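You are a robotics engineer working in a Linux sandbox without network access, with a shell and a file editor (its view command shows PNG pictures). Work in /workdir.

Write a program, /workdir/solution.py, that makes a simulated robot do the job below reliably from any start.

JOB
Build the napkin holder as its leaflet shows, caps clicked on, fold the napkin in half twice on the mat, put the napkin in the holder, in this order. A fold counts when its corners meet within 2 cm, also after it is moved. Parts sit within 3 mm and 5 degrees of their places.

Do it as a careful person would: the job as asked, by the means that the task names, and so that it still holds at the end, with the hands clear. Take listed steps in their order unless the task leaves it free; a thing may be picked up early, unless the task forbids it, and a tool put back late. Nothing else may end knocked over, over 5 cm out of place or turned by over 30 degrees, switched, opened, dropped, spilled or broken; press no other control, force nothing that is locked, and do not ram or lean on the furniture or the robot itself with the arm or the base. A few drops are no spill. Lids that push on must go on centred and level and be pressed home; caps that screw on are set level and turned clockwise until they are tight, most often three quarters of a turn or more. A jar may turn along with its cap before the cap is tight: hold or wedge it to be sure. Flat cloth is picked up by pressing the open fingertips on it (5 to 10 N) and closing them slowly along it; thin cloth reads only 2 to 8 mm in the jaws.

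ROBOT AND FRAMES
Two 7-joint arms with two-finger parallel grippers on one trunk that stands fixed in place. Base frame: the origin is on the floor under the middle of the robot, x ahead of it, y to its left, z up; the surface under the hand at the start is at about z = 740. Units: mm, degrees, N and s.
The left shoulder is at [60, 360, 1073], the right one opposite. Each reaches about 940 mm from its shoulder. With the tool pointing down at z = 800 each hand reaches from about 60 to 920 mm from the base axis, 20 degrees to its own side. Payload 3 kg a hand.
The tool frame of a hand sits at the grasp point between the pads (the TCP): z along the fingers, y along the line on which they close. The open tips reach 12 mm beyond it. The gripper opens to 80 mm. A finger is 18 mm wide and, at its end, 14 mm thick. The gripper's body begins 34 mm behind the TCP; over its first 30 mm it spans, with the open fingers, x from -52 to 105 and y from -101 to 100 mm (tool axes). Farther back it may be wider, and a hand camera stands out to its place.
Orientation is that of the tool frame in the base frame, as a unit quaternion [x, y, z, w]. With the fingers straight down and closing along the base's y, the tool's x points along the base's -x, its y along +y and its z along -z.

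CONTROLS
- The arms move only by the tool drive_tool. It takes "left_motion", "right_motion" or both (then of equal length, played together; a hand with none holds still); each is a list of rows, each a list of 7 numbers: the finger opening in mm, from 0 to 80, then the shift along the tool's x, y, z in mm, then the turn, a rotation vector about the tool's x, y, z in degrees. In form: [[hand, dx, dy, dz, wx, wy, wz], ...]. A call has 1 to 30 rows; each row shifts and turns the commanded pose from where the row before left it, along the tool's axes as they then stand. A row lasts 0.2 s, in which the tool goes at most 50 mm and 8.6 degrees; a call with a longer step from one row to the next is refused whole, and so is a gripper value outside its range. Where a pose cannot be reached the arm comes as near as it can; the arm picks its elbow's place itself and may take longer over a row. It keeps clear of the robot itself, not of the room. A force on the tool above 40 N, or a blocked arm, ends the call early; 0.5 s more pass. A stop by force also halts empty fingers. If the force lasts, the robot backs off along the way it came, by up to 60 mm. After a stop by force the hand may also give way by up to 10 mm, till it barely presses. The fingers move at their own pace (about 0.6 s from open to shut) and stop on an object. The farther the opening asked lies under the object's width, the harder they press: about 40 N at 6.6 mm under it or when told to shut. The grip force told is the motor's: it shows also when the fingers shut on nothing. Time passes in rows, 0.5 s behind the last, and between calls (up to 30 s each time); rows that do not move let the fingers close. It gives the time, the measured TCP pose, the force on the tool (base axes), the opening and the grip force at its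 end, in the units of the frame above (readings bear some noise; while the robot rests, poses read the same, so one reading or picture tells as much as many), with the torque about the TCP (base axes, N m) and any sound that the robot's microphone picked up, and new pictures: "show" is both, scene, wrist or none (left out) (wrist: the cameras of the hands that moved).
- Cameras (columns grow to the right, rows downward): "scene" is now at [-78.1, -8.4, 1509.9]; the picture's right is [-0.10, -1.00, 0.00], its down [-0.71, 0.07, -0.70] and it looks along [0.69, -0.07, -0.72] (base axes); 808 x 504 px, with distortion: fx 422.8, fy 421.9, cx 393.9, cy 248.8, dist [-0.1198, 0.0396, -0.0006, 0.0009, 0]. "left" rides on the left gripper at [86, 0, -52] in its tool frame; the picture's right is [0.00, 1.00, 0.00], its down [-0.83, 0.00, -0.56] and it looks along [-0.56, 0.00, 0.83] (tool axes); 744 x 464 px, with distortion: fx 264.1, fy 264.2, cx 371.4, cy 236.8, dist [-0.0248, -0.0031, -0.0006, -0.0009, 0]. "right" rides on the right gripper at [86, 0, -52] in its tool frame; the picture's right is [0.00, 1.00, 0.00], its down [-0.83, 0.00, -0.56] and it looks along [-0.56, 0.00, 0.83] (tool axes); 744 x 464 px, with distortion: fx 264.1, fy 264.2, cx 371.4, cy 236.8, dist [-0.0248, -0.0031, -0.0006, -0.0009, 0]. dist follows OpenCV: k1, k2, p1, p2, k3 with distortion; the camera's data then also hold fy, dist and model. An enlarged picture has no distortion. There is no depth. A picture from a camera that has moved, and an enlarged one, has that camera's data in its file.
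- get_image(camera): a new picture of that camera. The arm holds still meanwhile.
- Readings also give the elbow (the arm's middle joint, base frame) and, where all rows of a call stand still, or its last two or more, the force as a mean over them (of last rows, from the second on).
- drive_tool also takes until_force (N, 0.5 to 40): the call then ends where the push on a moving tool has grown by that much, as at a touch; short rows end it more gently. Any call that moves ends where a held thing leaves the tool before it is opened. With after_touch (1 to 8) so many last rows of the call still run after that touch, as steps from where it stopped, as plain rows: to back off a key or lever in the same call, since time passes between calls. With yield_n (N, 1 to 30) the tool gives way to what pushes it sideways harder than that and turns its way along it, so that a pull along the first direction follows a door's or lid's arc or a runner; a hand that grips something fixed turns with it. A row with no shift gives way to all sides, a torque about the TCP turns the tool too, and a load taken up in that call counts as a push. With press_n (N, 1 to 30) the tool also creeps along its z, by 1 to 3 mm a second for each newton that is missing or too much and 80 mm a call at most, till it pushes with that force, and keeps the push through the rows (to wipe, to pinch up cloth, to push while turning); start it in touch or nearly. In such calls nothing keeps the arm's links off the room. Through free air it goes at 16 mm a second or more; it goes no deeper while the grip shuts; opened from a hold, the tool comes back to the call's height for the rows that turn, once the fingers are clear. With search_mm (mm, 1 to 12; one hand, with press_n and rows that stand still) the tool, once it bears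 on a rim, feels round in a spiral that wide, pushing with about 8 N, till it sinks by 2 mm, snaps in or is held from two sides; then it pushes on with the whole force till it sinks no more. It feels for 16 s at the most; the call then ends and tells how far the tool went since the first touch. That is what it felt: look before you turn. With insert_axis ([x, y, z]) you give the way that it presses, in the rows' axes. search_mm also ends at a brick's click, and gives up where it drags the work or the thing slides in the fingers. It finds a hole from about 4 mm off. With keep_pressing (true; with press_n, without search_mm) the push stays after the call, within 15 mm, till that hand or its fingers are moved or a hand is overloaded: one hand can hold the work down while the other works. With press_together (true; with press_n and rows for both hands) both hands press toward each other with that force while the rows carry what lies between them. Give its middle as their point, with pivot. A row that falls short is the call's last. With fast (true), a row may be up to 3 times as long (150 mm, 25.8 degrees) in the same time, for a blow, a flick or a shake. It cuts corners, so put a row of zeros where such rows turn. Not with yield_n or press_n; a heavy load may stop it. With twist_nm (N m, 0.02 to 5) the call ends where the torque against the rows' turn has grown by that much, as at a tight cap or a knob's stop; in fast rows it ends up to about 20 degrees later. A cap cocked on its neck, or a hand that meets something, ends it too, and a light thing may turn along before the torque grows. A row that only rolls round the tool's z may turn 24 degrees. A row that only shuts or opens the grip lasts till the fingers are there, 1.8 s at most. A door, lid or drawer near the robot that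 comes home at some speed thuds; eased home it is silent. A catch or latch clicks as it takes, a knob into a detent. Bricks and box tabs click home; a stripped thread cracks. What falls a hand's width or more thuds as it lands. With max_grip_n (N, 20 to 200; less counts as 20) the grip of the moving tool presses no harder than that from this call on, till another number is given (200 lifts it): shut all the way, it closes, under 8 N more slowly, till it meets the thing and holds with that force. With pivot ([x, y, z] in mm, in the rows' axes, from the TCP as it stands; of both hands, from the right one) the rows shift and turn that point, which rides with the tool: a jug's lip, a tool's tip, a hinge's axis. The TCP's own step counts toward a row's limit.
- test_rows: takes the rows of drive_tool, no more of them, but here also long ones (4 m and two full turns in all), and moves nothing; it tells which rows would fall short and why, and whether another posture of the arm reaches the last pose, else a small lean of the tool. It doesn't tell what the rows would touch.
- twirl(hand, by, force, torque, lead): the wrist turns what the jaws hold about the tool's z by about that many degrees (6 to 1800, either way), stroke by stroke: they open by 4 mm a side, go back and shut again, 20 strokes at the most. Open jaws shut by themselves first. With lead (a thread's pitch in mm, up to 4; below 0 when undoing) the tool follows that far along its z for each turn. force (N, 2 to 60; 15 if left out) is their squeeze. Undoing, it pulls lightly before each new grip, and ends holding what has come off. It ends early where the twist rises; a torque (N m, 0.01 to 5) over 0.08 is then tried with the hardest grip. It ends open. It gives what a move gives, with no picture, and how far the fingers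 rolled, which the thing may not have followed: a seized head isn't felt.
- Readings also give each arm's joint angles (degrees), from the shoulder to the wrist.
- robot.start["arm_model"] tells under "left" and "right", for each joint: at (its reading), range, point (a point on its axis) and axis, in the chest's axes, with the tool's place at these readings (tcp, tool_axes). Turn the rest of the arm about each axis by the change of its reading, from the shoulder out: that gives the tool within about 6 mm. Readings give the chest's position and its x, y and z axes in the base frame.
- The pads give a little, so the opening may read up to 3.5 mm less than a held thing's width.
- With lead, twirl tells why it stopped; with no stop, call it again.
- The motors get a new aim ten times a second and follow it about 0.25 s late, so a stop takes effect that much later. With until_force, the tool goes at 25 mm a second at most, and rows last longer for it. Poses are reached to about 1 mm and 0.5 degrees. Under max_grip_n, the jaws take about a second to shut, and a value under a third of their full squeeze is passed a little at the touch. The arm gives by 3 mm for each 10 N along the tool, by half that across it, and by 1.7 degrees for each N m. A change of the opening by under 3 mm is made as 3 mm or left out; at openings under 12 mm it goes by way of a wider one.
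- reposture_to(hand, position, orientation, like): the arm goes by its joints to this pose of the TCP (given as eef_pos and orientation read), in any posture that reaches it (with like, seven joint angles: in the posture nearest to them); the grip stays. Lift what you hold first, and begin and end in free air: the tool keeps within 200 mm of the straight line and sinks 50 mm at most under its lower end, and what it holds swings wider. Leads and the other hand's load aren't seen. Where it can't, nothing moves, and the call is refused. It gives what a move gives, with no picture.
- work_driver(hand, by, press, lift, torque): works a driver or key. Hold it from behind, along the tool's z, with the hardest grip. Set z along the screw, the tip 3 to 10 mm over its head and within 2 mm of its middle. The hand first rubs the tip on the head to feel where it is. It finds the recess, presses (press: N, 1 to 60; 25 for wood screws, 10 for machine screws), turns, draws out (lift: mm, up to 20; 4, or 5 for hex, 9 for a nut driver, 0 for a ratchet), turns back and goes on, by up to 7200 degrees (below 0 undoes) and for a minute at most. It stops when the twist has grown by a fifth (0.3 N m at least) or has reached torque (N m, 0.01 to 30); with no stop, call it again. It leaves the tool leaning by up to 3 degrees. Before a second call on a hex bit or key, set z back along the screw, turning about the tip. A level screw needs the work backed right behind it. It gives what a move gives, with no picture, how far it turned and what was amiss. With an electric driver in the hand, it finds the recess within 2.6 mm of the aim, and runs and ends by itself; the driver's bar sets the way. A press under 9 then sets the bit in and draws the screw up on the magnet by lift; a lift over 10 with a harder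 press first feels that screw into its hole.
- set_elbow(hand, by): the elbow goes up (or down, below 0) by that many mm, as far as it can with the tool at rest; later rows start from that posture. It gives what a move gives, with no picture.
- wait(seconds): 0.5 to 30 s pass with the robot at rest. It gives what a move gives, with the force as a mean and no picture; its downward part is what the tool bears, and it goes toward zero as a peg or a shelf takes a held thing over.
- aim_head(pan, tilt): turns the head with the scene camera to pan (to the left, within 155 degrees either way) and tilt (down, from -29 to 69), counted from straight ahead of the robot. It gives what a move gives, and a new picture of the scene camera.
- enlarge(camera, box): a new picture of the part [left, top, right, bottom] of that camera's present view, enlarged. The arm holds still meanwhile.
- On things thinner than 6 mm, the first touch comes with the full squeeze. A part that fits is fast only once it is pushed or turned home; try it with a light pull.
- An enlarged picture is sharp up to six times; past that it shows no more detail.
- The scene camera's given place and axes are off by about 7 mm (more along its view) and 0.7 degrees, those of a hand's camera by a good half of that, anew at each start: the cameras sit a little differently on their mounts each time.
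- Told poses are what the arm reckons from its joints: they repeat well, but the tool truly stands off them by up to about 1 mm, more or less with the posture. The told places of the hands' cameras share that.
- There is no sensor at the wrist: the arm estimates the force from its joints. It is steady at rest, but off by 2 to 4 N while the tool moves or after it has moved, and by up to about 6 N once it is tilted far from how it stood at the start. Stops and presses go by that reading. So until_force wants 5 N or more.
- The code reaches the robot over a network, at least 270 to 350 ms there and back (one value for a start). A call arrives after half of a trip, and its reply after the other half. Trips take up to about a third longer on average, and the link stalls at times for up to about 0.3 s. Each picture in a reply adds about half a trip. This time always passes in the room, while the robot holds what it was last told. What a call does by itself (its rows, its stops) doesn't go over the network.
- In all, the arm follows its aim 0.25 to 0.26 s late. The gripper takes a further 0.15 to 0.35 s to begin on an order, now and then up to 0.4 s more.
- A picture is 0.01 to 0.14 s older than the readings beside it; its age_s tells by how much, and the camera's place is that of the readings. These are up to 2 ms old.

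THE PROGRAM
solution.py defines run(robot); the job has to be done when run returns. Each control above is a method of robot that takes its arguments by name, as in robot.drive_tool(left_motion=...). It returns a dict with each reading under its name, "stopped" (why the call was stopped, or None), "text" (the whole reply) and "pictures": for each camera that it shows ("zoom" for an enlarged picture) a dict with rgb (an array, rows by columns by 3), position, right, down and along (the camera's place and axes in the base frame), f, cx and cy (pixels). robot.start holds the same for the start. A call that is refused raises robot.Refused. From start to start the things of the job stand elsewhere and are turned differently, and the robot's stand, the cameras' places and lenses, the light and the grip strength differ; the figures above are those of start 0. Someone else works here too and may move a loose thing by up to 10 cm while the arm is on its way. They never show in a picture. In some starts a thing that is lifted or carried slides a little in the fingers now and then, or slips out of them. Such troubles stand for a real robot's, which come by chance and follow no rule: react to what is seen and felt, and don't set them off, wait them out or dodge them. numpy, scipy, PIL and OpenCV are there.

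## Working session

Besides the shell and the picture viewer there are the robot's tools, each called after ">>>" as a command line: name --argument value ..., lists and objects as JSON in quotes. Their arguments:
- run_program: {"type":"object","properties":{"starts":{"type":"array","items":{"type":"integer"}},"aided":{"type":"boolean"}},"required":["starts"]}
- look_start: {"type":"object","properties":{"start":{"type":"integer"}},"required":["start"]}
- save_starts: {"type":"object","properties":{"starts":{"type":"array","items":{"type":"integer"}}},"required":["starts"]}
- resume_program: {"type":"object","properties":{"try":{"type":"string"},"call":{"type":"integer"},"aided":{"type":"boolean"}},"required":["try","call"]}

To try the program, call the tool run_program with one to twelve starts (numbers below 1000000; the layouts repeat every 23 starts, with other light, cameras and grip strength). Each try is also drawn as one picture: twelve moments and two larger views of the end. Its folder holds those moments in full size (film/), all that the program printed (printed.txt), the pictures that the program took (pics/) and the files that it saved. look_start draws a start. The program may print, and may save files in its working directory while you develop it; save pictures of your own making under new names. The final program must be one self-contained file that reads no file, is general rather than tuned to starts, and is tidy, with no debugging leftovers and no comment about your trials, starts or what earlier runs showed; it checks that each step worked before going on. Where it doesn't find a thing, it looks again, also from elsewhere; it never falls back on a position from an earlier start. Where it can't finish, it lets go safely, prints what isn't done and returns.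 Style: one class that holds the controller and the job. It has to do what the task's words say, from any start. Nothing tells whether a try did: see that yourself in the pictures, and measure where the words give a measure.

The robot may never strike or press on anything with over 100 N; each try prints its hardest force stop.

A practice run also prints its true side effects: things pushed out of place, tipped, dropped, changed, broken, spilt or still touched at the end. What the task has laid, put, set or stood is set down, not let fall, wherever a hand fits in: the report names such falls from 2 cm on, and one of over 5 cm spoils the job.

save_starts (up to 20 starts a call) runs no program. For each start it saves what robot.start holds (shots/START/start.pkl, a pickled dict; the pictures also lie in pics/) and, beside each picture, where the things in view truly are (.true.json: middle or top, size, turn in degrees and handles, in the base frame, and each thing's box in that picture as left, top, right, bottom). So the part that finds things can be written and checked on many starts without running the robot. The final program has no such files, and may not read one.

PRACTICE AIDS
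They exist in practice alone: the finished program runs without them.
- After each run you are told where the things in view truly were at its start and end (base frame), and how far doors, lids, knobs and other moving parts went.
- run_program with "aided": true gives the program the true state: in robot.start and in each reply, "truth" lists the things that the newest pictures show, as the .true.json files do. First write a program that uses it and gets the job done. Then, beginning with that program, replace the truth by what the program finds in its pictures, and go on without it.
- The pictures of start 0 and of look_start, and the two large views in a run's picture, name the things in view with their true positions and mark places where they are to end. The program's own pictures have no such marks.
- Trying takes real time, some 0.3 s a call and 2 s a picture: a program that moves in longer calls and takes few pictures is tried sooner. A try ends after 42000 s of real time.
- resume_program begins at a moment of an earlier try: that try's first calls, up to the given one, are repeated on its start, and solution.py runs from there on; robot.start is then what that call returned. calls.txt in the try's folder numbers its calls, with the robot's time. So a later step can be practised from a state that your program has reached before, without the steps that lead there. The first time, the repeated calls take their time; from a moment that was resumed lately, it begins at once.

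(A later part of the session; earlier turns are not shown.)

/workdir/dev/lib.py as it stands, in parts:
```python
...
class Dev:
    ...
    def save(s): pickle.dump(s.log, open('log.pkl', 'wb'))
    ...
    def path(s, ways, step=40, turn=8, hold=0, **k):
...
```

>>> run_program --starts '[46,47,48,49,50,51,52,53,54,55,56,57]' --aided true

```text
start 46: the program ran to its end; ended at 53 s after 20 calls; force stops 0; side effects: none; picture: runs/016_start46/film.png
truly, at the start (base frame, mm): holder middle [559.0, -224.0, 768.0], turned -90.0 degrees; snowflake panel middle [542.0, -397.0, 764.0], turned -5.0 degrees; lettered panel middle [539.0, -433.0, 764.0], turned -5.0 degrees; snowflake panel middle [536.0, -469.0, 764.0], turned -5.0 degrees; lettered panel middle [533.0, -505.0, 764.0], turned -5.0 degrees; snow cap middle [799.0, -343.0, 750.0], turned -120.0 degrees; snow cap middle [808.0, -161.0, 750.0], turned -72.0 degrees; snow cap middle [744.0, -294.0, 750.0], turned -70.0 degrees; snow cap middle [723.0, -126.0, 750.0], turned 54.0 degrees; napkin middle [725.0, 180.0, 741.0], its own corners [[540.0, 328.0, 741.0], [576.0, -4.0, 741.0], [910.0, 40.0, 741.0], [874.0, 356.0, 741.0]], 98% lying open; mat top [710.0, 110.0, 740.0], turned 90.0 degrees; holder top [559.0, -224.0, 748.0], turned 90.0 degrees; panel rest middle [537.0, -451.0, 748.0], turned -95.0 degrees; long snowflake arm middle [585.0, -622.0, 746.0], turned -3.0 degrees; napkin holder leaflet middle [944.0, -315.0, 873.0], turned -90.0 degrees; long snowflake arm middle [735.0, -622.0, 746.0], turned 3.0 degrees
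truly, at the end (base frame, mm): holder middle [559.0, -224.0, 768.0], turned -90.0 degrees; snowflake panel middle [542.0, -397.0, 764.0], turned -5.0 degrees; lettered panel middle [539.0, -433.0, 764.0], turned -5.0 degrees; snowflake panel middle [536.0, -469.0, 764.0], turned -5.0 degrees; lettered panel middle [533.0, -505.0, 764.0], turned -5.0 degrees; snow cap middle [799.0, -343.0, 750.0], turned -120.0 degrees; snow cap middle [808.0, -161.0, 750.0], turned -72.0 degrees; snow cap middle [744.0, -294.0, 750.0], turned -70.0 degrees; snow cap middle [723.0, -126.0, 750.0], turned 54.0 degrees; napkin middle [725.0, 180.0, 741.0], its own corners [[540.0, 328.0, 741.0], [576.0, -4.0, 741.0], [910.0, 40.0, 741.0], [874.0, 356.0, 741.0]], 98% lying open; mat top [710.0, 110.0, 740.0], turned 90.0 degrees; holder top [559.0, -224.0, 748.0], turned 90.0 degrees; panel rest middle [537.0, -451.0, 748.0], turned -95.0 degrees; long snowflake arm middle [585.0, -622.0, 746.0], turned -3.0 degrees; long snowflake arm middle [585.0, -688.0, 746.0], turned 1.0 degrees; napkin holder leaflet middle [944.0, -315.0, 873.0], turned -90.0 degrees

start 47: the program ran to its end; ended at 51 s after 20 calls; force stops 0; side effects: none; picture: runs/016_start47/film.png
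truly, at the start (base frame, mm): holder middle [623.0, 6.0, 768.0], turned -85.0 degrees; snowflake panel middle [591.0, -191.0, 764.0], turned -7.0 degrees; lettered panel middle [587.0, -227.0, 764.0], turned -7.0 degrees; snowflake panel middle [582.0, -263.0, 764.0], turned -7.0 degrees; lettered panel middle [578.0, -298.0, 764.0], turned -7.0 degrees; snow cap middle [791.0, -140.0, 750.0], turned -171.0 degrees; snow cap middle [801.0, 12.0, 750.0], turned -178.0 degrees; snow cap middle [788.0, -35.0, 750.0], turned -100.0 degrees; snow cap middle [792.0, -245.0, 750.0], turned 100.0 degrees; napkin middle [692.0, 366.0, 741.0], its own corners [[490.0, 489.0, 741.0], [566.0, 165.0, 741.0], [892.0, 248.0, 741.0], [818.0, 559.0, 741.0]], 98% lying open; mat top [710.0, 360.0, 740.0], turned 90.0 degrees; holder top [623.0, 6.0, 748.0], turned 95.0 degrees; panel rest middle [585.0, -245.0, 748.0], turned -97.0 degrees; long snowflake arm middle [585.0, -372.0, 746.0], turned -3.0 degrees; long snowflake arm middle [585.0, -438.0, 746.0], turned 1.0 degrees; long snowflake arm middle [735.0, -372.0, 746.0], turned 3.0 degrees
truly, at the end (base frame, mm): holder middle [623.0, 6.0, 768.0], turned -85.0 degrees; snowflake panel middle [591.0, -191.0, 764.0], turned -7.0 degrees; lettered panel middle [587.0, -227.0, 764.0], turned -7.0 degrees; snowflake panel middle [582.0, -263.0, 764.0], turned -7.0 degrees; lettered panel middle [578.0, -298.0, 764.0], turned -7.0 degrees; snow cap middle [791.0, -140.0, 750.0], turned -171.0 degrees; snow cap middle [801.0, 12.0, 750.0], turned -178.0 degrees; snow cap middle [788.0, -35.0, 750.0], turned -100.0 degrees; snow cap middle [792.0, -245.0, 750.0], turned 100.0 degrees; napkin middle [692.0, 366.0, 741.0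], its own corners [[490.0, 489.0, 741.0], [566.0, 165.0, 741.0], [892.0, 248.0, 741.0], [818.0, 559.0, 741.0]], 98% lying open; mat top [710.0, 360.0, 740.0], turned 90.0 degrees; holder top [623.0, 6.0, 748.0], turned 95.0 degrees; panel rest middle [585.0, -245.0, 748.0], turned -97.0 degrees; napkin holder leaflet middle [948.0, -42.0, 873.0], turned -89.0 degrees; long snowflake arm middle [585.0, -570.0, 746.0], turned 3.0 degrees; long snowflake arm middle [585.0, -504.0, 746.0], turned -2.0 degrees

start 48: the program ran to its end; ended at 47 s after 20 calls; force stops 0; side effects: none; picture: runs/016_start48/film.png
truly, at the start (base frame, mm): holder middle [652.0, -169.0, 768.0], turned -93.0 degrees; snowflake panel middle [558.0, -382.0, 764.0], turned 32.0 degrees; lettered panel middle [577.0, -412.0, 764.0], turned 32.0 degrees; snowflake panel middle [596.0, -442.0, 764.0], turned 32.0 degrees; lettered panel middle [616.0, -473.0, 764.0], turned 32.0 degrees; snow cap middle [818.0, -60.0, 750.0], turned 67.0 degrees; snow cap middle [816.0, -185.0, 750.0], turned -79.0 degrees; snow cap middle [755.0, -360.0, 750.0], turned 159.0 degrees; snow cap middle [797.0, -477.0, 750.0], turned 21.0 degrees; napkin middle [695.0, 201.0, 741.0], its own corners [[529.0, 369.0, 741.0], [525.0, 36.0, 741.0], [861.0, 38.0, 741.0], [864.0, 357.0, 741.0]], 98% lying open; mat top [710.0, 160.0, 740.0], turned 90.0 degrees; holder top [652.0, -169.0, 748.0], turned 87.0 degrees; panel rest middle [587.0, -427.0, 748.0], turned -58.0 degrees; long snowflake arm middle [585.0, -572.0, 746.0], turned -3.0 degrees; long snowflake arm middle [585.0, -638.0, 746.0], turned 1.0 degrees; long snowflake arm middle [735.0, -572.0, 746.0], turned 3.0 degrees
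truly, at the end (base frame, mm): holder middle [652.0, -169.0, 768.0], turned -93.0 degrees; snowflake panel middle [558.0, -382.0, 764.0], turned 32.0 degrees; lettered panel middle [577.0, -412.0, 764.0], turned 32.0 degrees; snowflake panel middle [596.0, -442.0, 764.0], turned 32.0 degrees; lettered panel middle [616.0, -473.0, 764.0], turned 32.0 degrees; snow cap middle [818.0, -60.0, 750.0], turned 67.0 degrees; snow cap middle [816.0, -185.0, 750.0], turned -79.0 degrees; snow cap middle [755.0, -360.0, 750.0], turned 159.0 degrees; snow cap middle [797.0, -477.0, 750.0], turned 21.0 degrees; napkin middle [695.0, 201.0, 741.0], its own corners [[529.0, 369.0, 741.0], [525.0, 36.0, 741.0], [861.0, 38.0, 741.0], [864.0, 357.0, 741.0]], 98% lying open; mat top [710.0, 160.0, 740.0], turned 90.0 degrees; holder top [652.0, -169.0, 748.0], turned 87.0 degrees; napkin holder leaflet middle [944.0, -265.0, 873.0], turned -90.0 degrees; panel rest middle [587.0, -427.0, 748.0], turned -58.0 degrees; long snowflake arm middle [585.0, -572.0, 746.0], turned -3.0 degrees; long snowflake arm middle [585.0, -638.0, 746.0], turned 1.0 degrees

start 49: the program ran to its end; ended at 51 s after 20 calls; force stops 0; side effects: none; picture: runs/016_start49/film.png
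truly, at the start (base frame, mm): holder middle [586.0, 24.0, 768.0], turned -92.0 degrees; snowflake panel middle [652.0, -188.0, 764.0], turned -30.0 degrees; lettered panel middle [634.0, -219.0, 764.0], turned -30.0 degrees; snowflake panel middle [616.0, -251.0, 764.0], turned -30.0 degrees; lettered panel middle [598.0, -282.0, 764.0], turned -30.0 degrees; snow cap middle [816.0, 124.0, 750.0], turned 83.0 degrees; snow cap middle [769.0, 57.0, 750.0], turned -125.0 degrees; snow cap middle [773.0, -55.0, 750.0], turned 3.0 degrees; snow cap middle [790.0, -114.0, 750.0], turned 80.0 degrees; napkin middle [710.0, 360.0, 741.0], its own corners [[525.0, 508.0, 741.0], [560.0, 177.0, 741.0], [894.0, 219.0, 741.0], [860.0, 536.0, 741.0]], 98% lying open; mat top [710.0, 360.0, 740.0], turned 90.0 degrees; holder top [586.0, 24.0, 748.0], turned 88.0 degrees; panel rest middle [625.0, -235.0, 748.0], turned -120.0 degrees; long snowflake arm middle [585.0, -372.0, 746.0], turned -3.0 degrees; long snowflake arm middle [735.0, -372.0, 746.0], turned 3.0 degrees; long snowflake arm middle [585.0, -438.0, 746.0], turned 1.0 degrees
truly, at the end (base frame, mm): holder middle [586.0, 24.0, 768.0], turned -92.0 degrees; snowflake panel middle [652.0, -188.0, 764.0], turned -30.0 degrees; lettered panel middle [634.0, -219.0, 764.0], turned -30.0 degrees; snowflake panel middle [616.0, -251.0, 764.0], turned -30.0 degrees; lettered panel middle [598.0, -282.0, 764.0], turned -30.0 degrees; snow cap middle [816.0, 124.0, 750.0], turned 83.0 degrees; snow cap middle [769.0, 57.0, 750.0], turned -125.0 degrees; snow cap middle [773.0, -55.0, 750.0], turned 3.0 degrees; snow cap middle [790.0, -114.0, 750.0], turned 80.0 degrees; napkin middle [710.0, 360.0, 741.0],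 its own corners [[525.0, 508.0, 741.0], [560.0, 177.0, 741.0], [894.0, 219.0, 741.0], [860.0, 536.0, 741.0]], 98% lying open; mat top [710.0, 360.0, 740.0], turned 90.0 degrees; holder top [586.0, 24.0, 748.0], turned 88.0 degrees; panel rest middle [625.0, -235.0, 748.0], turned -120.0 degrees; napkin holder leaflet middle [944.0, -65.0, 873.0], turned -90.0 degrees; long snowflake arm middle [585.0, -570.0, 746.0], turned 3.0 degrees; long snowflake arm middle [585.0, -504.0, 746.0], turned -2.0 degrees

start 50: the program ran to its end; ended at 53 s after 20 calls; force stops 0; side effects: none; picture: runs/016_start50/film.png
truly, at the start (base frame, mm): holder middle [528.0, -69.0, 768.0], turned -97.0 degrees; snowflake panel middle [598.0, -237.0, 764.0], turned -1.0 degrees; lettered panel middle [597.0, -273.0, 764.0], turned -1.0 degrees; snowflake panel middle [597.0, -309.0, 764.0], turned -1.0 degrees; lettered panel middle [596.0, -345.0, 764.0], turned -1.0 degrees; snow cap middle [792.0, 12.0, 750.0], turned 35.0 degrees; snow cap middle [771.0, -329.0, 750.0], turned -46.0 degrees; snow cap middle [730.0, 7.0, 750.0], turned 44.0 degrees; snow cap middle [717.0, -163.0, 750.0], turned -54.0 degrees; napkin middle [737.0, 259.0, 741.0], its own corners [[557.0, 412.0, 741.0], [582.0, 80.0, 741.0], [917.0, 112.0, 741.0], [892.0, 430.0, 741.0]], 97% lying open; mat top [710.0, 260.0, 740.0], turned 90.0 degrees; holder top [528.0, -69.0, 748.0], turned 83.0 degrees; panel rest middle [597.0, -291.0, 748.0], turned -91.0 degrees; long snowflake arm middle [585.0, -472.0, 746.0], turned -3.0 degrees; long snowflake arm middle [585.0, -538.0, 746.0], turned 1.0 degrees; long snowflake arm middle [735.0, -472.0, 746.0], turned 3.0 degrees
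truly, at the end (base frame, mm): holder middle [528.0, -69.0, 768.0], turned -97.0 degrees; snowflake panel middle [598.0, -237.0, 764.0], turned -1.0 degrees; lettered panel middle [597.0, -273.0, 764.0], turned -1.0 degrees; snowflake panel middle [597.0, -309.0, 764.0], turned -1.0 degrees; lettered panel middle [596.0, -345.0, 764.0], turned -1.0 degrees; snow cap middle [792.0, 12.0, 750.0], turned 35.0 degrees; snow cap middle [771.0, -329.0, 750.0], turned -46.0 degrees; snow cap middle [730.0, 7.0, 750.0], turned 44.0 degrees; snow cap middle [717.0, -163.0, 750.0], turned -54.0 degrees; napkin middle [737.0, 259.0, 741.0], its own corners [[557.0, 412.0, 741.0], [582.0, 80.0, 741.0], [917.0, 112.0, 741.0], [892.0, 430.0, 741.0]], 97% lying open; mat top [710.0, 260.0, 740.0], turned 90.0 degrees; holder top [528.0, -69.0, 748.0], turned 83.0 degrees; panel rest middle [597.0, -291.0, 748.0], turned -91.0 degrees; long snowflake arm middle [585.0, -604.0, 746.0], turned -2.0 degrees; long snowflake arm middle [585.0, -538.0, 746.0], turned 1.0 degrees; long snowflake arm middle [585.0, -670.0, 746.0], turned 3.0 degrees

start 51: the program ran to its end; ended at 53 s after 20 calls; force stops 0; side effects: none; picture: runs/016_start51/film.png
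truly, at the start (base frame, mm): holder middle [647.0, -97.0, 768.0], turned -84.0 degrees; snowflake panel middle [649.0, -291.0, 764.0], turned -9.0 degrees; lettered panel middle [643.0, -326.0, 764.0], turned -9.0 degrees; snowflake panel middle [638.0, -362.0, 764.0], turned -9.0 degrees; lettered panel middle [632.0, -397.0, 764.0], turned -9.0 degrees; snow cap middle [814.0, -25.0, 750.0], turned -109.0 degrees; snow cap middle [816.0, 42.0, 750.0], turned -106.0 degrees; snow cap middle [813.0, -125.0, 750.0], turned -93.0 degrees; snow cap middle [798.0, -357.0, 750.0], turned 149.0 degrees; napkin middle [652.0, 277.0, 741.0], its own corners [[497.0, 456.0, 741.0], [472.0, 123.0, 741.0], [808.0, 105.0, 741.0], [831.0, 424.0, 741.0]], 98% lying open; mat top [710.0, 260.0, 740.0], turned 90.0 degrees; holder top [647.0, -97.0, 748.0], turned 96.0 degrees; panel rest middle [640.0, -344.0, 748.0], turned -99.0 degrees; long snowflake arm middle [585.0, -472.0, 746.0], turned -3.0 degrees; long snowflake arm middle [585.0, -538.0, 746.0], turned 1.0 degrees
truly, at the end (base frame, mm): holder middle [647.0, -97.0, 768.0], turned -84.0 degrees; snowflake panel middle [649.0, -291.0, 764.0], turned -9.0 degrees; lettered panel middle [643.0, -326.0, 764.0], turned -9.0 degrees; snowflake panel middle [638.0, -362.0, 764.0], turned -9.0 degrees; lettered panel middle [632.0, -397.0, 764.0], turned -9.0 degrees; snow cap middle [814.0, -25.0, 750.0], turned -109.0 degrees; snow cap middle [816.0, 42.0, 750.0], turned -106.0 degrees; snow cap middle [813.0, -125.0, 750.0], turned -93.0 degrees; snow cap middle [798.0, -357.0, 750.0], turned 149.0 degrees; napkin middle [652.0, 277.0, 741.0], its own corners [[497.0, 456.0, 741.0], [472.0, 123.0, 741.0], [808.0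, 105.0, 741.0], [831.0, 424.0, 741.0]], 98% lying open; mat top [710.0, 260.0, 740.0], turned 90.0 degrees; holder top [647.0, -97.0, 748.0], turned 96.0 degrees; napkin holder leaflet middle [944.0, -165.0, 873.0], turned -90.0 degrees; panel rest middle [640.0, -344.0, 748.0], turned -99.0 degrees; long snowflake arm middle [585.0, -604.0, 746.0], turned -2.0 degrees; long snowflake arm middle [585.0, -538.0, 746.0], turned 1.0 degrees

start 52: the program ran to its end; ended at 55 s after 20 calls; force stops 0; side effects: none; picture: runs/016_start52/film.png
truly, at the start (base frame, mm): holder middle [620.0, -95.0, 768.0], turned -79.0 degrees; snowflake panel middle [640.0, -294.0, 764.0], turned 8.0 degrees; lettered panel middle [645.0, -330.0, 764.0], turned 8.0 degrees; snowflake panel middle [650.0, -365.0, 764.0], turned 8.0 degrees; lettered panel middle [655.0, -401.0, 764.0], turned 8.0 degrees; snow cap middle [802.0, 19.0, 750.0], turned 141.0 degrees; snow cap middle [805.0, -55.0, 750.0], turned -75.0 degrees; snow cap middle [803.0, -266.0, 750.0], turned 5.0 degrees; snow cap middle [802.0, -130.0, 750.0], turned -2.0 degrees; napkin middle [712.0, 324.0, 741.0], its own corners [[501.0, 430.0, 741.0], [603.0, 114.0, 741.0], [921.0, 223.0, 741.0], [823.0, 526.0, 741.0]], 98% lying open; mat top [710.0, 260.0, 740.0], turned 90.0 degrees; holder top [620.0, -95.0, 748.0], turned 101.0 degrees; panel rest middle [647.0, -347.0, 748.0], turned -82.0 degrees; long snowflake arm middle [585.0, -472.0, 746.0], turned -3.0 degrees; long snowflake arm middle [585.0, -538.0, 746.0], turned 1.0 degrees; long snowflake arm middle [735.0, -472.0, 746.0], turned 3.0 degrees
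truly, at the end (base frame, mm): holder middle [620.0, -95.0, 768.0], turned -79.0 degrees; snowflake panel middle [640.0, -294.0, 764.0], turned 8.0 degrees; lettered panel middle [645.0, -330.0, 764.0], turned 8.0 degrees; snowflake panel middle [650.0, -365.0, 764.0], turned 8.0 degrees; lettered panel middle [655.0, -401.0, 764.0], turned 8.0 degrees; snow cap middle [802.0, 19.0, 750.0], turned 141.0 degrees; snow cap middle [805.0, -55.0, 750.0], turned -75.0 degrees; snow cap middle [803.0, -266.0, 750.0], turned 5.0 degrees; snow cap middle [802.0, -130.0, 750.0], turned -2.0 degrees; napkin middle [712.0, 324.0, 741.0], its own corners [[501.0, 430.0, 741.0], [603.0, 114.0, 741.0], [921.0, 223.0, 741.0], [823.0, 526.0, 741.0]], 98% lying open; mat top [710.0, 260.0, 740.0], turned 90.0 degrees; holder top [620.0, -95.0, 748.0], turned 101.0 degrees; panel rest middle [647.0, -347.0, 748.0], turned -82.0 degrees; napkin holder leaflet middle [944.0, -134.0, 873.0], turned -89.0 degrees; long snowflake arm middle [585.0, -604.0, 746.0], turned -2.0 degrees; long snowflake arm middle [585.0, -538.0, 746.0], turned 1.0 degrees

start 53: the program ran to its end; ended at 55 s after 20 calls; force stops 0; side effects: none; picture: runs/016_start53/film.png
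truly, at the start (base frame, mm): holder middle [559.0, -68.0, 768.0], turned -177.0 degrees; snowflake panel middle [578.0, -290.0, 764.0], turned -8.0 degrees; lettered panel middle [573.0, -326.0, 764.0], turned -8.0 degrees; snowflake panel middle [568.0, -362.0, 764.0], turned -8.0 degrees; lettered panel middle [563.0, -397.0, 764.0], turned -8.0 degrees; snow cap middle [795.0, -30.0, 750.0], turned -82.0 degrees; snow cap middle [732.0, -6.0, 750.0], turned 103.0 degrees; snow cap middle [762.0, 37.0, 750.0], turned -117.0 degrees; snow cap middle [811.0, 38.0, 750.0], turned -51.0 degrees; napkin middle [687.0, 306.0, 741.0], its own corners [[485.0, 430.0, 741.0], [561.0, 105.0, 741.0], [887.0, 188.0, 741.0], [814.0, 498.0, 741.0]], 98% lying open; mat top [710.0, 260.0, 740.0], turned 90.0 degrees; holder top [559.0, -68.0, 748.0], turned 3.0 degrees; panel rest middle [571.0, -344.0, 748.0], turned -98.0 degrees; long snowflake arm middle [585.0, -472.0, 746.0], turned -3.0 degrees; napkin holder leaflet middle [944.0, -165.0, 873.0], turned -90.0 degrees
truly, at the end (base frame, mm): holder middle [559.0, -68.0, 768.0], turned -177.0 degrees; snowflake panel middle [578.0, -290.0, 764.0], turned -8.0 degrees; lettered panel middle [573.0, -326.0, 764.0], turned -8.0 degrees; snowflake panel middle [568.0, -362.0, 764.0], turned -8.0 degrees; lettered panel middle [563.0, -397.0, 764.0], turned -8.0 degrees; snow cap middle [795.0, -30.0, 750.0], turned -82.0 degrees; snow cap middle [732.0, -6.0, 750.0], turned 103.0 degrees; snow cap middle [762.0, 37.0, 750.0], turned -117.0 degrees; snow cap middle [811.0, 38.0, 750.0], turned -51.0 degrees; napkin middle [687.0, 306.0, 741.0], its own corners [[485.0, 430.0, 741.0], [561.0, 105.0, 741.0], [887.0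, 188.0, 741.0], [814.0, 498.0, 741.0]], 98% lying open; mat top [710.0, 260.0, 740.0], turned 90.0 degrees; holder top [559.0, -68.0, 748.0], turned 3.0 degrees; panel rest middle [571.0, -344.0, 748.0], turned -98.0 degrees; long snowflake arm middle [585.0, -604.0, 746.0], turned -2.0 degrees; long snowflake arm middle [585.0, -538.0, 746.0], turned 1.0 degrees; long snowflake arm middle [585.0, -670.0, 746.0], turned 3.0 degrees

start 54: the program ran to its end; ended at 53 s after 20 calls; force stops 0; side effects: none; picture: runs/016_start54/film.png
truly, at the start (base frame, mm): holder middle [596.0, -195.0, 768.0], turned -90.0 degrees; snowflake panel middle [600.0, -393.0, 764.0], turned -19.0 degrees; lettered panel middle [588.0, -427.0, 764.0], turned -19.0 degrees; snowflake panel middle [576.0, -461.0, 764.0], turned -19.0 degrees; lettered panel middle [564.0, -495.0, 764.0], turned -19.0 degrees; snow cap middle [749.0, -299.0, 750.0], turned 10.0 degrees; snow cap middle [773.0, -105.0, 750.0], turned -121.0 degrees; snow cap middle [774.0, -236.0, 750.0], turned 73.0 degrees; snow cap middle [799.0, -289.0, 750.0], turned -128.0 degrees; napkin middle [737.0, 172.0, 741.0], its own corners [[557.0, 326.0, 741.0], [581.0, -7.0, 741.0], [916.0, 24.0, 741.0], [893.0, 342.0, 741.0]], 98% lying open; mat top [710.0, 160.0, 740.0], turned 90.0 degrees; holder top [596.0, -195.0, 748.0], turned 90.0 degrees; panel rest middle [582.0, -444.0, 748.0], turned -109.0 degrees; long snowflake arm middle [585.0, -572.0, 746.0], turned -3.0 degrees; long snowflake arm middle [585.0, -638.0, 746.0], turned 1.0 degrees; long snowflake arm middle [735.0, -572.0, 746.0], turned 3.0 degrees
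truly, at the end (base frame, mm): holder middle [596.0, -195.0, 768.0], turned -90.0 degrees; snowflake panel middle [600.0, -393.0, 764.0], turned -19.0 degrees; lettered panel middle [588.0, -427.0, 764.0], turned -19.0 degrees; snowflake panel middle [576.0, -461.0, 764.0], turned -19.0 degrees; lettered panel middle [564.0, -495.0, 764.0], turned -19.0 degrees; snow cap middle [749.0, -299.0, 750.0], turned 10.0 degrees; snow cap middle [773.0, -105.0, 750.0], turned -121.0 degrees; snow cap middle [774.0, -236.0, 750.0], turned 73.0 degrees; snow cap middle [799.0, -289.0, 750.0], turned -128.0 degrees; napkin middle [737.0, 172.0, 741.0], its own corners [[557.0, 326.0, 741.0], [581.0, -7.0, 741.0], [916.0, 24.0, 741.0], [893.0, 342.0, 741.0]], 98% lying open; mat top [710.0, 160.0, 740.0], turned 90.0 degrees; holder top [596.0, -195.0, 748.0], turned 90.0 degrees; panel rest middle [582.0, -444.0, 748.0], turned -109.0 degrees; napkin holder leaflet middle [944.0, -265.0, 873.0], turned -90.0 degrees; long snowflake arm middle [585.0, -572.0, 746.0], turned -3.0 degrees; long snowflake arm middle [585.0, -638.0, 746.0], turned 1.0 degrees

start 55: the program ran to its end; ended at 52 s after 20 calls; force stops 0; side effects: none; picture: runs/016_start55/film.png
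truly, at the start (base frame, mm): holder middle [611.0, -67.0, 768.0], turned -87.0 degrees; snowflake panel middle [548.0, -256.0, 764.0], turned -15.0 degrees; lettered panel middle [539.0, -291.0, 764.0], turned -15.0 degrees; snowflake panel middle [529.0, -326.0, 764.0], turned -15.0 degrees; lettered panel middle [520.0, -361.0, 764.0], turned -15.0 degrees; snow cap middle [804.0, -18.0, 750.0], turned -10.0 degrees; snow cap middle [751.0, -238.0, 750.0], turned -178.0 degrees; snow cap middle [758.0, -348.0, 750.0], turned -11.0 degrees; snow cap middle [810.0, -212.0, 750.0], turned -101.0 degrees; napkin middle [733.0, 291.0, 741.0], its own corners [[572.0, 464.0, 741.0], [558.0, 131.0, 741.0], [894.0, 123.0, 741.0], [907.0, 442.0, 741.0]], 97% lying open; mat top [710.0, 260.0, 740.0], turned 90.0 degrees; holder top [611.0, -67.0, 748.0], turned 93.0 degrees; panel rest middle [534.0, -309.0, 748.0], turned -105.0 degrees; long snowflake arm middle [585.0, -472.0, 746.0], turned -3.0 degrees; long snowflake arm middle [735.0, -472.0, 746.0], turned 3.0 degrees; long snowflake arm middle [585.0, -538.0, 746.0], turned 1.0 degrees
truly, at the end (base frame, mm): holder middle [611.0, -67.0, 768.0], turned -87.0 degrees; snowflake panel middle [548.0, -256.0, 764.0], turned -15.0 degrees; lettered panel middle [539.0, -291.0, 764.0], turned -15.0 degrees; snowflake panel middle [529.0, -326.0, 764.0], turned -15.0 degrees; lettered panel middle [520.0, -361.0, 764.0], turned -15.0 degrees; snow cap middle [804.0, -18.0, 750.0], turned -10.0 degrees; snow cap middle [751.0, -238.0, 750.0], turned -178.0 degrees; snow cap middle [758.0, -348.0, 750.0], turned -11.0 degrees; snow cap middle [810.0, -212.0, 750.0], turned -101.0 degrees; napkin middle [733.0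, 291.0, 741.0], its own corners [[572.0, 464.0, 741.0], [558.0, 131.0, 741.0], [894.0, 123.0, 741.0], [907.0, 442.0, 741.0]], 97% lying open; mat top [710.0, 260.0, 740.0], turned 90.0 degrees; holder top [611.0, -67.0, 748.0], turned 93.0 degrees; panel rest middle [534.0, -309.0, 748.0], turned -105.0 degrees; napkin holder leaflet middle [943.0, -159.0, 873.0], turned -91.0 degrees; long snowflake arm middle [585.0, -604.0, 746.0], turned -2.0 degrees; long snowflake arm middle [585.0, -538.0, 746.0], turned 1.0 degrees

start 56: the program ran to its end; ended at 52 s after 20 calls; force stops 0; side effects: none; picture: runs/016_start56/film.png
truly, at the start (base frame, mm): holder middle [558.0, -74.0, 768.0], turned -87.0 degrees; snowflake panel middle [550.0, -252.0, 764.0], turned 3.0 degrees; lettered panel middle [552.0, -288.0, 764.0], turned 3.0 degrees; snowflake panel middle [554.0, -324.0, 764.0], turned 3.0 degrees; lettered panel middle [556.0, -360.0, 764.0], turned 3.0 degrees; snow cap middle [742.0, 35.0, 750.0], turned -73.0 degrees; snow cap middle [716.0, -7.0, 750.0], turned 178.0 degrees; snow cap middle [741.0, -176.0, 750.0], turned -119.0 degrees; snow cap middle [799.0, -136.0, 750.0], turned -112.0 degrees; napkin middle [735.0, 314.0, 741.0], its own corners [[553.0, 465.0, 741.0], [582.0, 132.0, 741.0], [917.0, 169.0, 741.0], [888.0, 487.0, 741.0]], 98% lying open; mat top [710.0, 260.0, 740.0], turned 90.0 degrees; holder top [558.0, -74.0, 748.0], turned 93.0 degrees; panel rest middle [553.0, -306.0, 748.0], turned -87.0 degrees
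truly, at the end (base frame, mm): holder middle [558.0, -74.0, 768.0], turned -87.0 degrees; snowflake panel middle [550.0, -252.0, 764.0], turned 3.0 degrees; lettered panel middle [552.0, -288.0, 764.0], turned 3.0 degrees; snowflake panel middle [554.0, -324.0, 764.0], turned 3.0 degrees; lettered panel middle [556.0, -360.0, 764.0], turned 3.0 degrees; snow cap middle [742.0, 35.0, 750.0], turned -73.0 degrees; snow cap middle [716.0, -7.0, 750.0], turned 178.0 degrees; snow cap middle [741.0, -176.0, 750.0], turned -119.0 degrees; snow cap middle [799.0, -136.0, 750.0], turned -112.0 degrees; napkin middle [735.0, 314.0, 741.0], its own corners [[553.0, 465.0, 741.0], [582.0, 132.0, 741.0], [917.0, 169.0, 741.0], [888.0, 487.0, 741.0]], 98% lying open; mat top [710.0, 260.0, 740.0], turned 90.0 degrees; holder top [558.0, -74.0, 748.0], turned 93.0 degrees; panel rest middle [553.0, -306.0, 748.0], turned -87.0 degrees; long snowflake arm middle [585.0, -604.0, 746.0], turned -2.0 degrees; long snowflake arm middle [585.0, -538.0, 746.0], turned 1.0 degrees; long snowflake arm middle [585.0, -670.0, 746.0], turned 3.0 degrees

start 57: the program ran to its end; ended at 50 s after 20 calls; force stops 0; side effects: none; picture: runs/016_start57/film.png
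truly, at the start (base frame, mm): holder middle [589.0, -80.0, 768.0], turned -74.0 degrees; snowflake panel middle [560.0, -292.0, 764.0], turned 9.0 degrees; lettered panel middle [565.0, -327.0, 764.0], turned 9.0 degrees; snowflake panel middle [570.0, -363.0, 764.0], turned 9.0 degrees; lettered panel middle [576.0, -399.0, 764.0], turned 9.0 degrees; snow cap middle [816.0, -70.0, 750.0], turned -71.0 degrees; snow cap middle [781.0, -256.0, 750.0], turned 163.0 degrees; snow cap middle [786.0, -186.0, 750.0], turned 69.0 degrees; snow cap middle [726.0, -364.0, 750.0], turned 39.0 degrees; napkin middle [720.0, 311.0, 741.0], its own corners [[541.0, 466.0, 741.0], [563.0, 135.0, 741.0], [898.0, 163.0, 741.0], [877.0, 480.0, 741.0]], 98% lying open; mat top [710.0, 260.0, 740.0], turned 90.0 degrees; holder top [589.0, -80.0, 748.0], turned 106.0 degrees; panel rest middle [568.0, -345.0, 748.0], turned -81.0 degrees; long snowflake arm middle [585.0, -472.0, 746.0], turned -3.0 degrees; long snowflake arm middle [585.0, -538.0, 746.0], turned 1.0 degrees; long snowflake arm middle [735.0, -472.0, 746.0], turned 3.0 degrees
truly, at the end (base frame, mm): holder middle [589.0, -80.0, 768.0], turned -74.0 degrees; snowflake panel middle [560.0, -292.0, 764.0], turned 9.0 degrees; lettered panel middle [565.0, -327.0, 764.0], turned 9.0 degrees; snowflake panel middle [570.0, -363.0, 764.0], turned 9.0 degrees; lettered panel middle [576.0, -399.0, 764.0], turned 9.0 degrees; snow cap middle [816.0, -70.0, 750.0], turned -71.0 degrees; snow cap middle [781.0, -256.0, 750.0], turned 163.0 degrees; snow cap middle [786.0, -186.0, 750.0], turned 69.0 degrees; snow cap middle [726.0, -364.0, 750.0], turned 39.0 degrees; napkin middle [720.0, 311.0, 741.0], its own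 corners [[541.0, 466.0, 741.0], [563.0, 135.0, 741.0], [898.0, 163.0, 741.0], [877.0, 480.0, 741.0]], 98% lying open; mat top [710.0, 260.0, 740.0], turned 90.0 degrees; holder top [589.0, -80.0, 748.0], turned 106.0 degrees; panel rest middle [568.0, -345.0, 748.0], turned -81.0 degrees; napkin holder leaflet middle [948.0, -160.0, 873.0], turned -90.0 degrees; long snowflake arm middle [585.0, -604.0, 746.0], turned -2.0 degrees; long snowflake arm middle [585.0, -538.0, 746.0], turned 1.0 degrees
```

```bash
cd /workdir; grep -h MOVED runs/016_*/printed.txt; cat runs/016_*/printed.txt | head; cat > tools/data.py <<'E'
import pickle, glob, numpy as np, cv2
from PIL import Image, ImageDraw
def load(s):
    return pickle.load(open(glob.glob(f'/workdir/runs/*_start{s}/data.pkl')[-1],'rb'))
def sheet(ims, out, cols, scale=1.0, names=None):
    ims=[Image.fromarray(np.clip(i,0,255).astype(np.uint8)).convert('RGB') for i in ims]
    w=int(max(i.width for i in ims)*scale); h=int(max(i.height for i in ims)*scale)
    S=Image.new('RGB',(w*cols,h*((len(ims)+cols-1)//cols)))
    for k,i in enumerate(ims):
        if scale!=1: i=i.resize((int(i.width*scale),int(i.height*scale)),Image.LANCZOS)
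        if names:
            d=ImageDraw.Draw(i); t=str(names[k]); d.rectangle([0,0,6*len(t)+4,12],fill=(0,0,0)); d.text((2,0),t,fill=(255,255,0))
        S.paste(i,((k%cols)*w,(k//cols)*h))
    S.save(out)
E
python3 - <<'E'
import sys; sys.path.insert(0,'tools')
from data import *
ims=[];n=[]
for s in (48,51,53):
    D=load(s)
    for k in ('scene','scene_kit','over','caps','napkin','rack'): ims.append(D[k]['rgb']); n.append(f'{s} {k}')
sheet(ims,'v/a.png',3,0.62,n)
E
```

```text
(no output)
```

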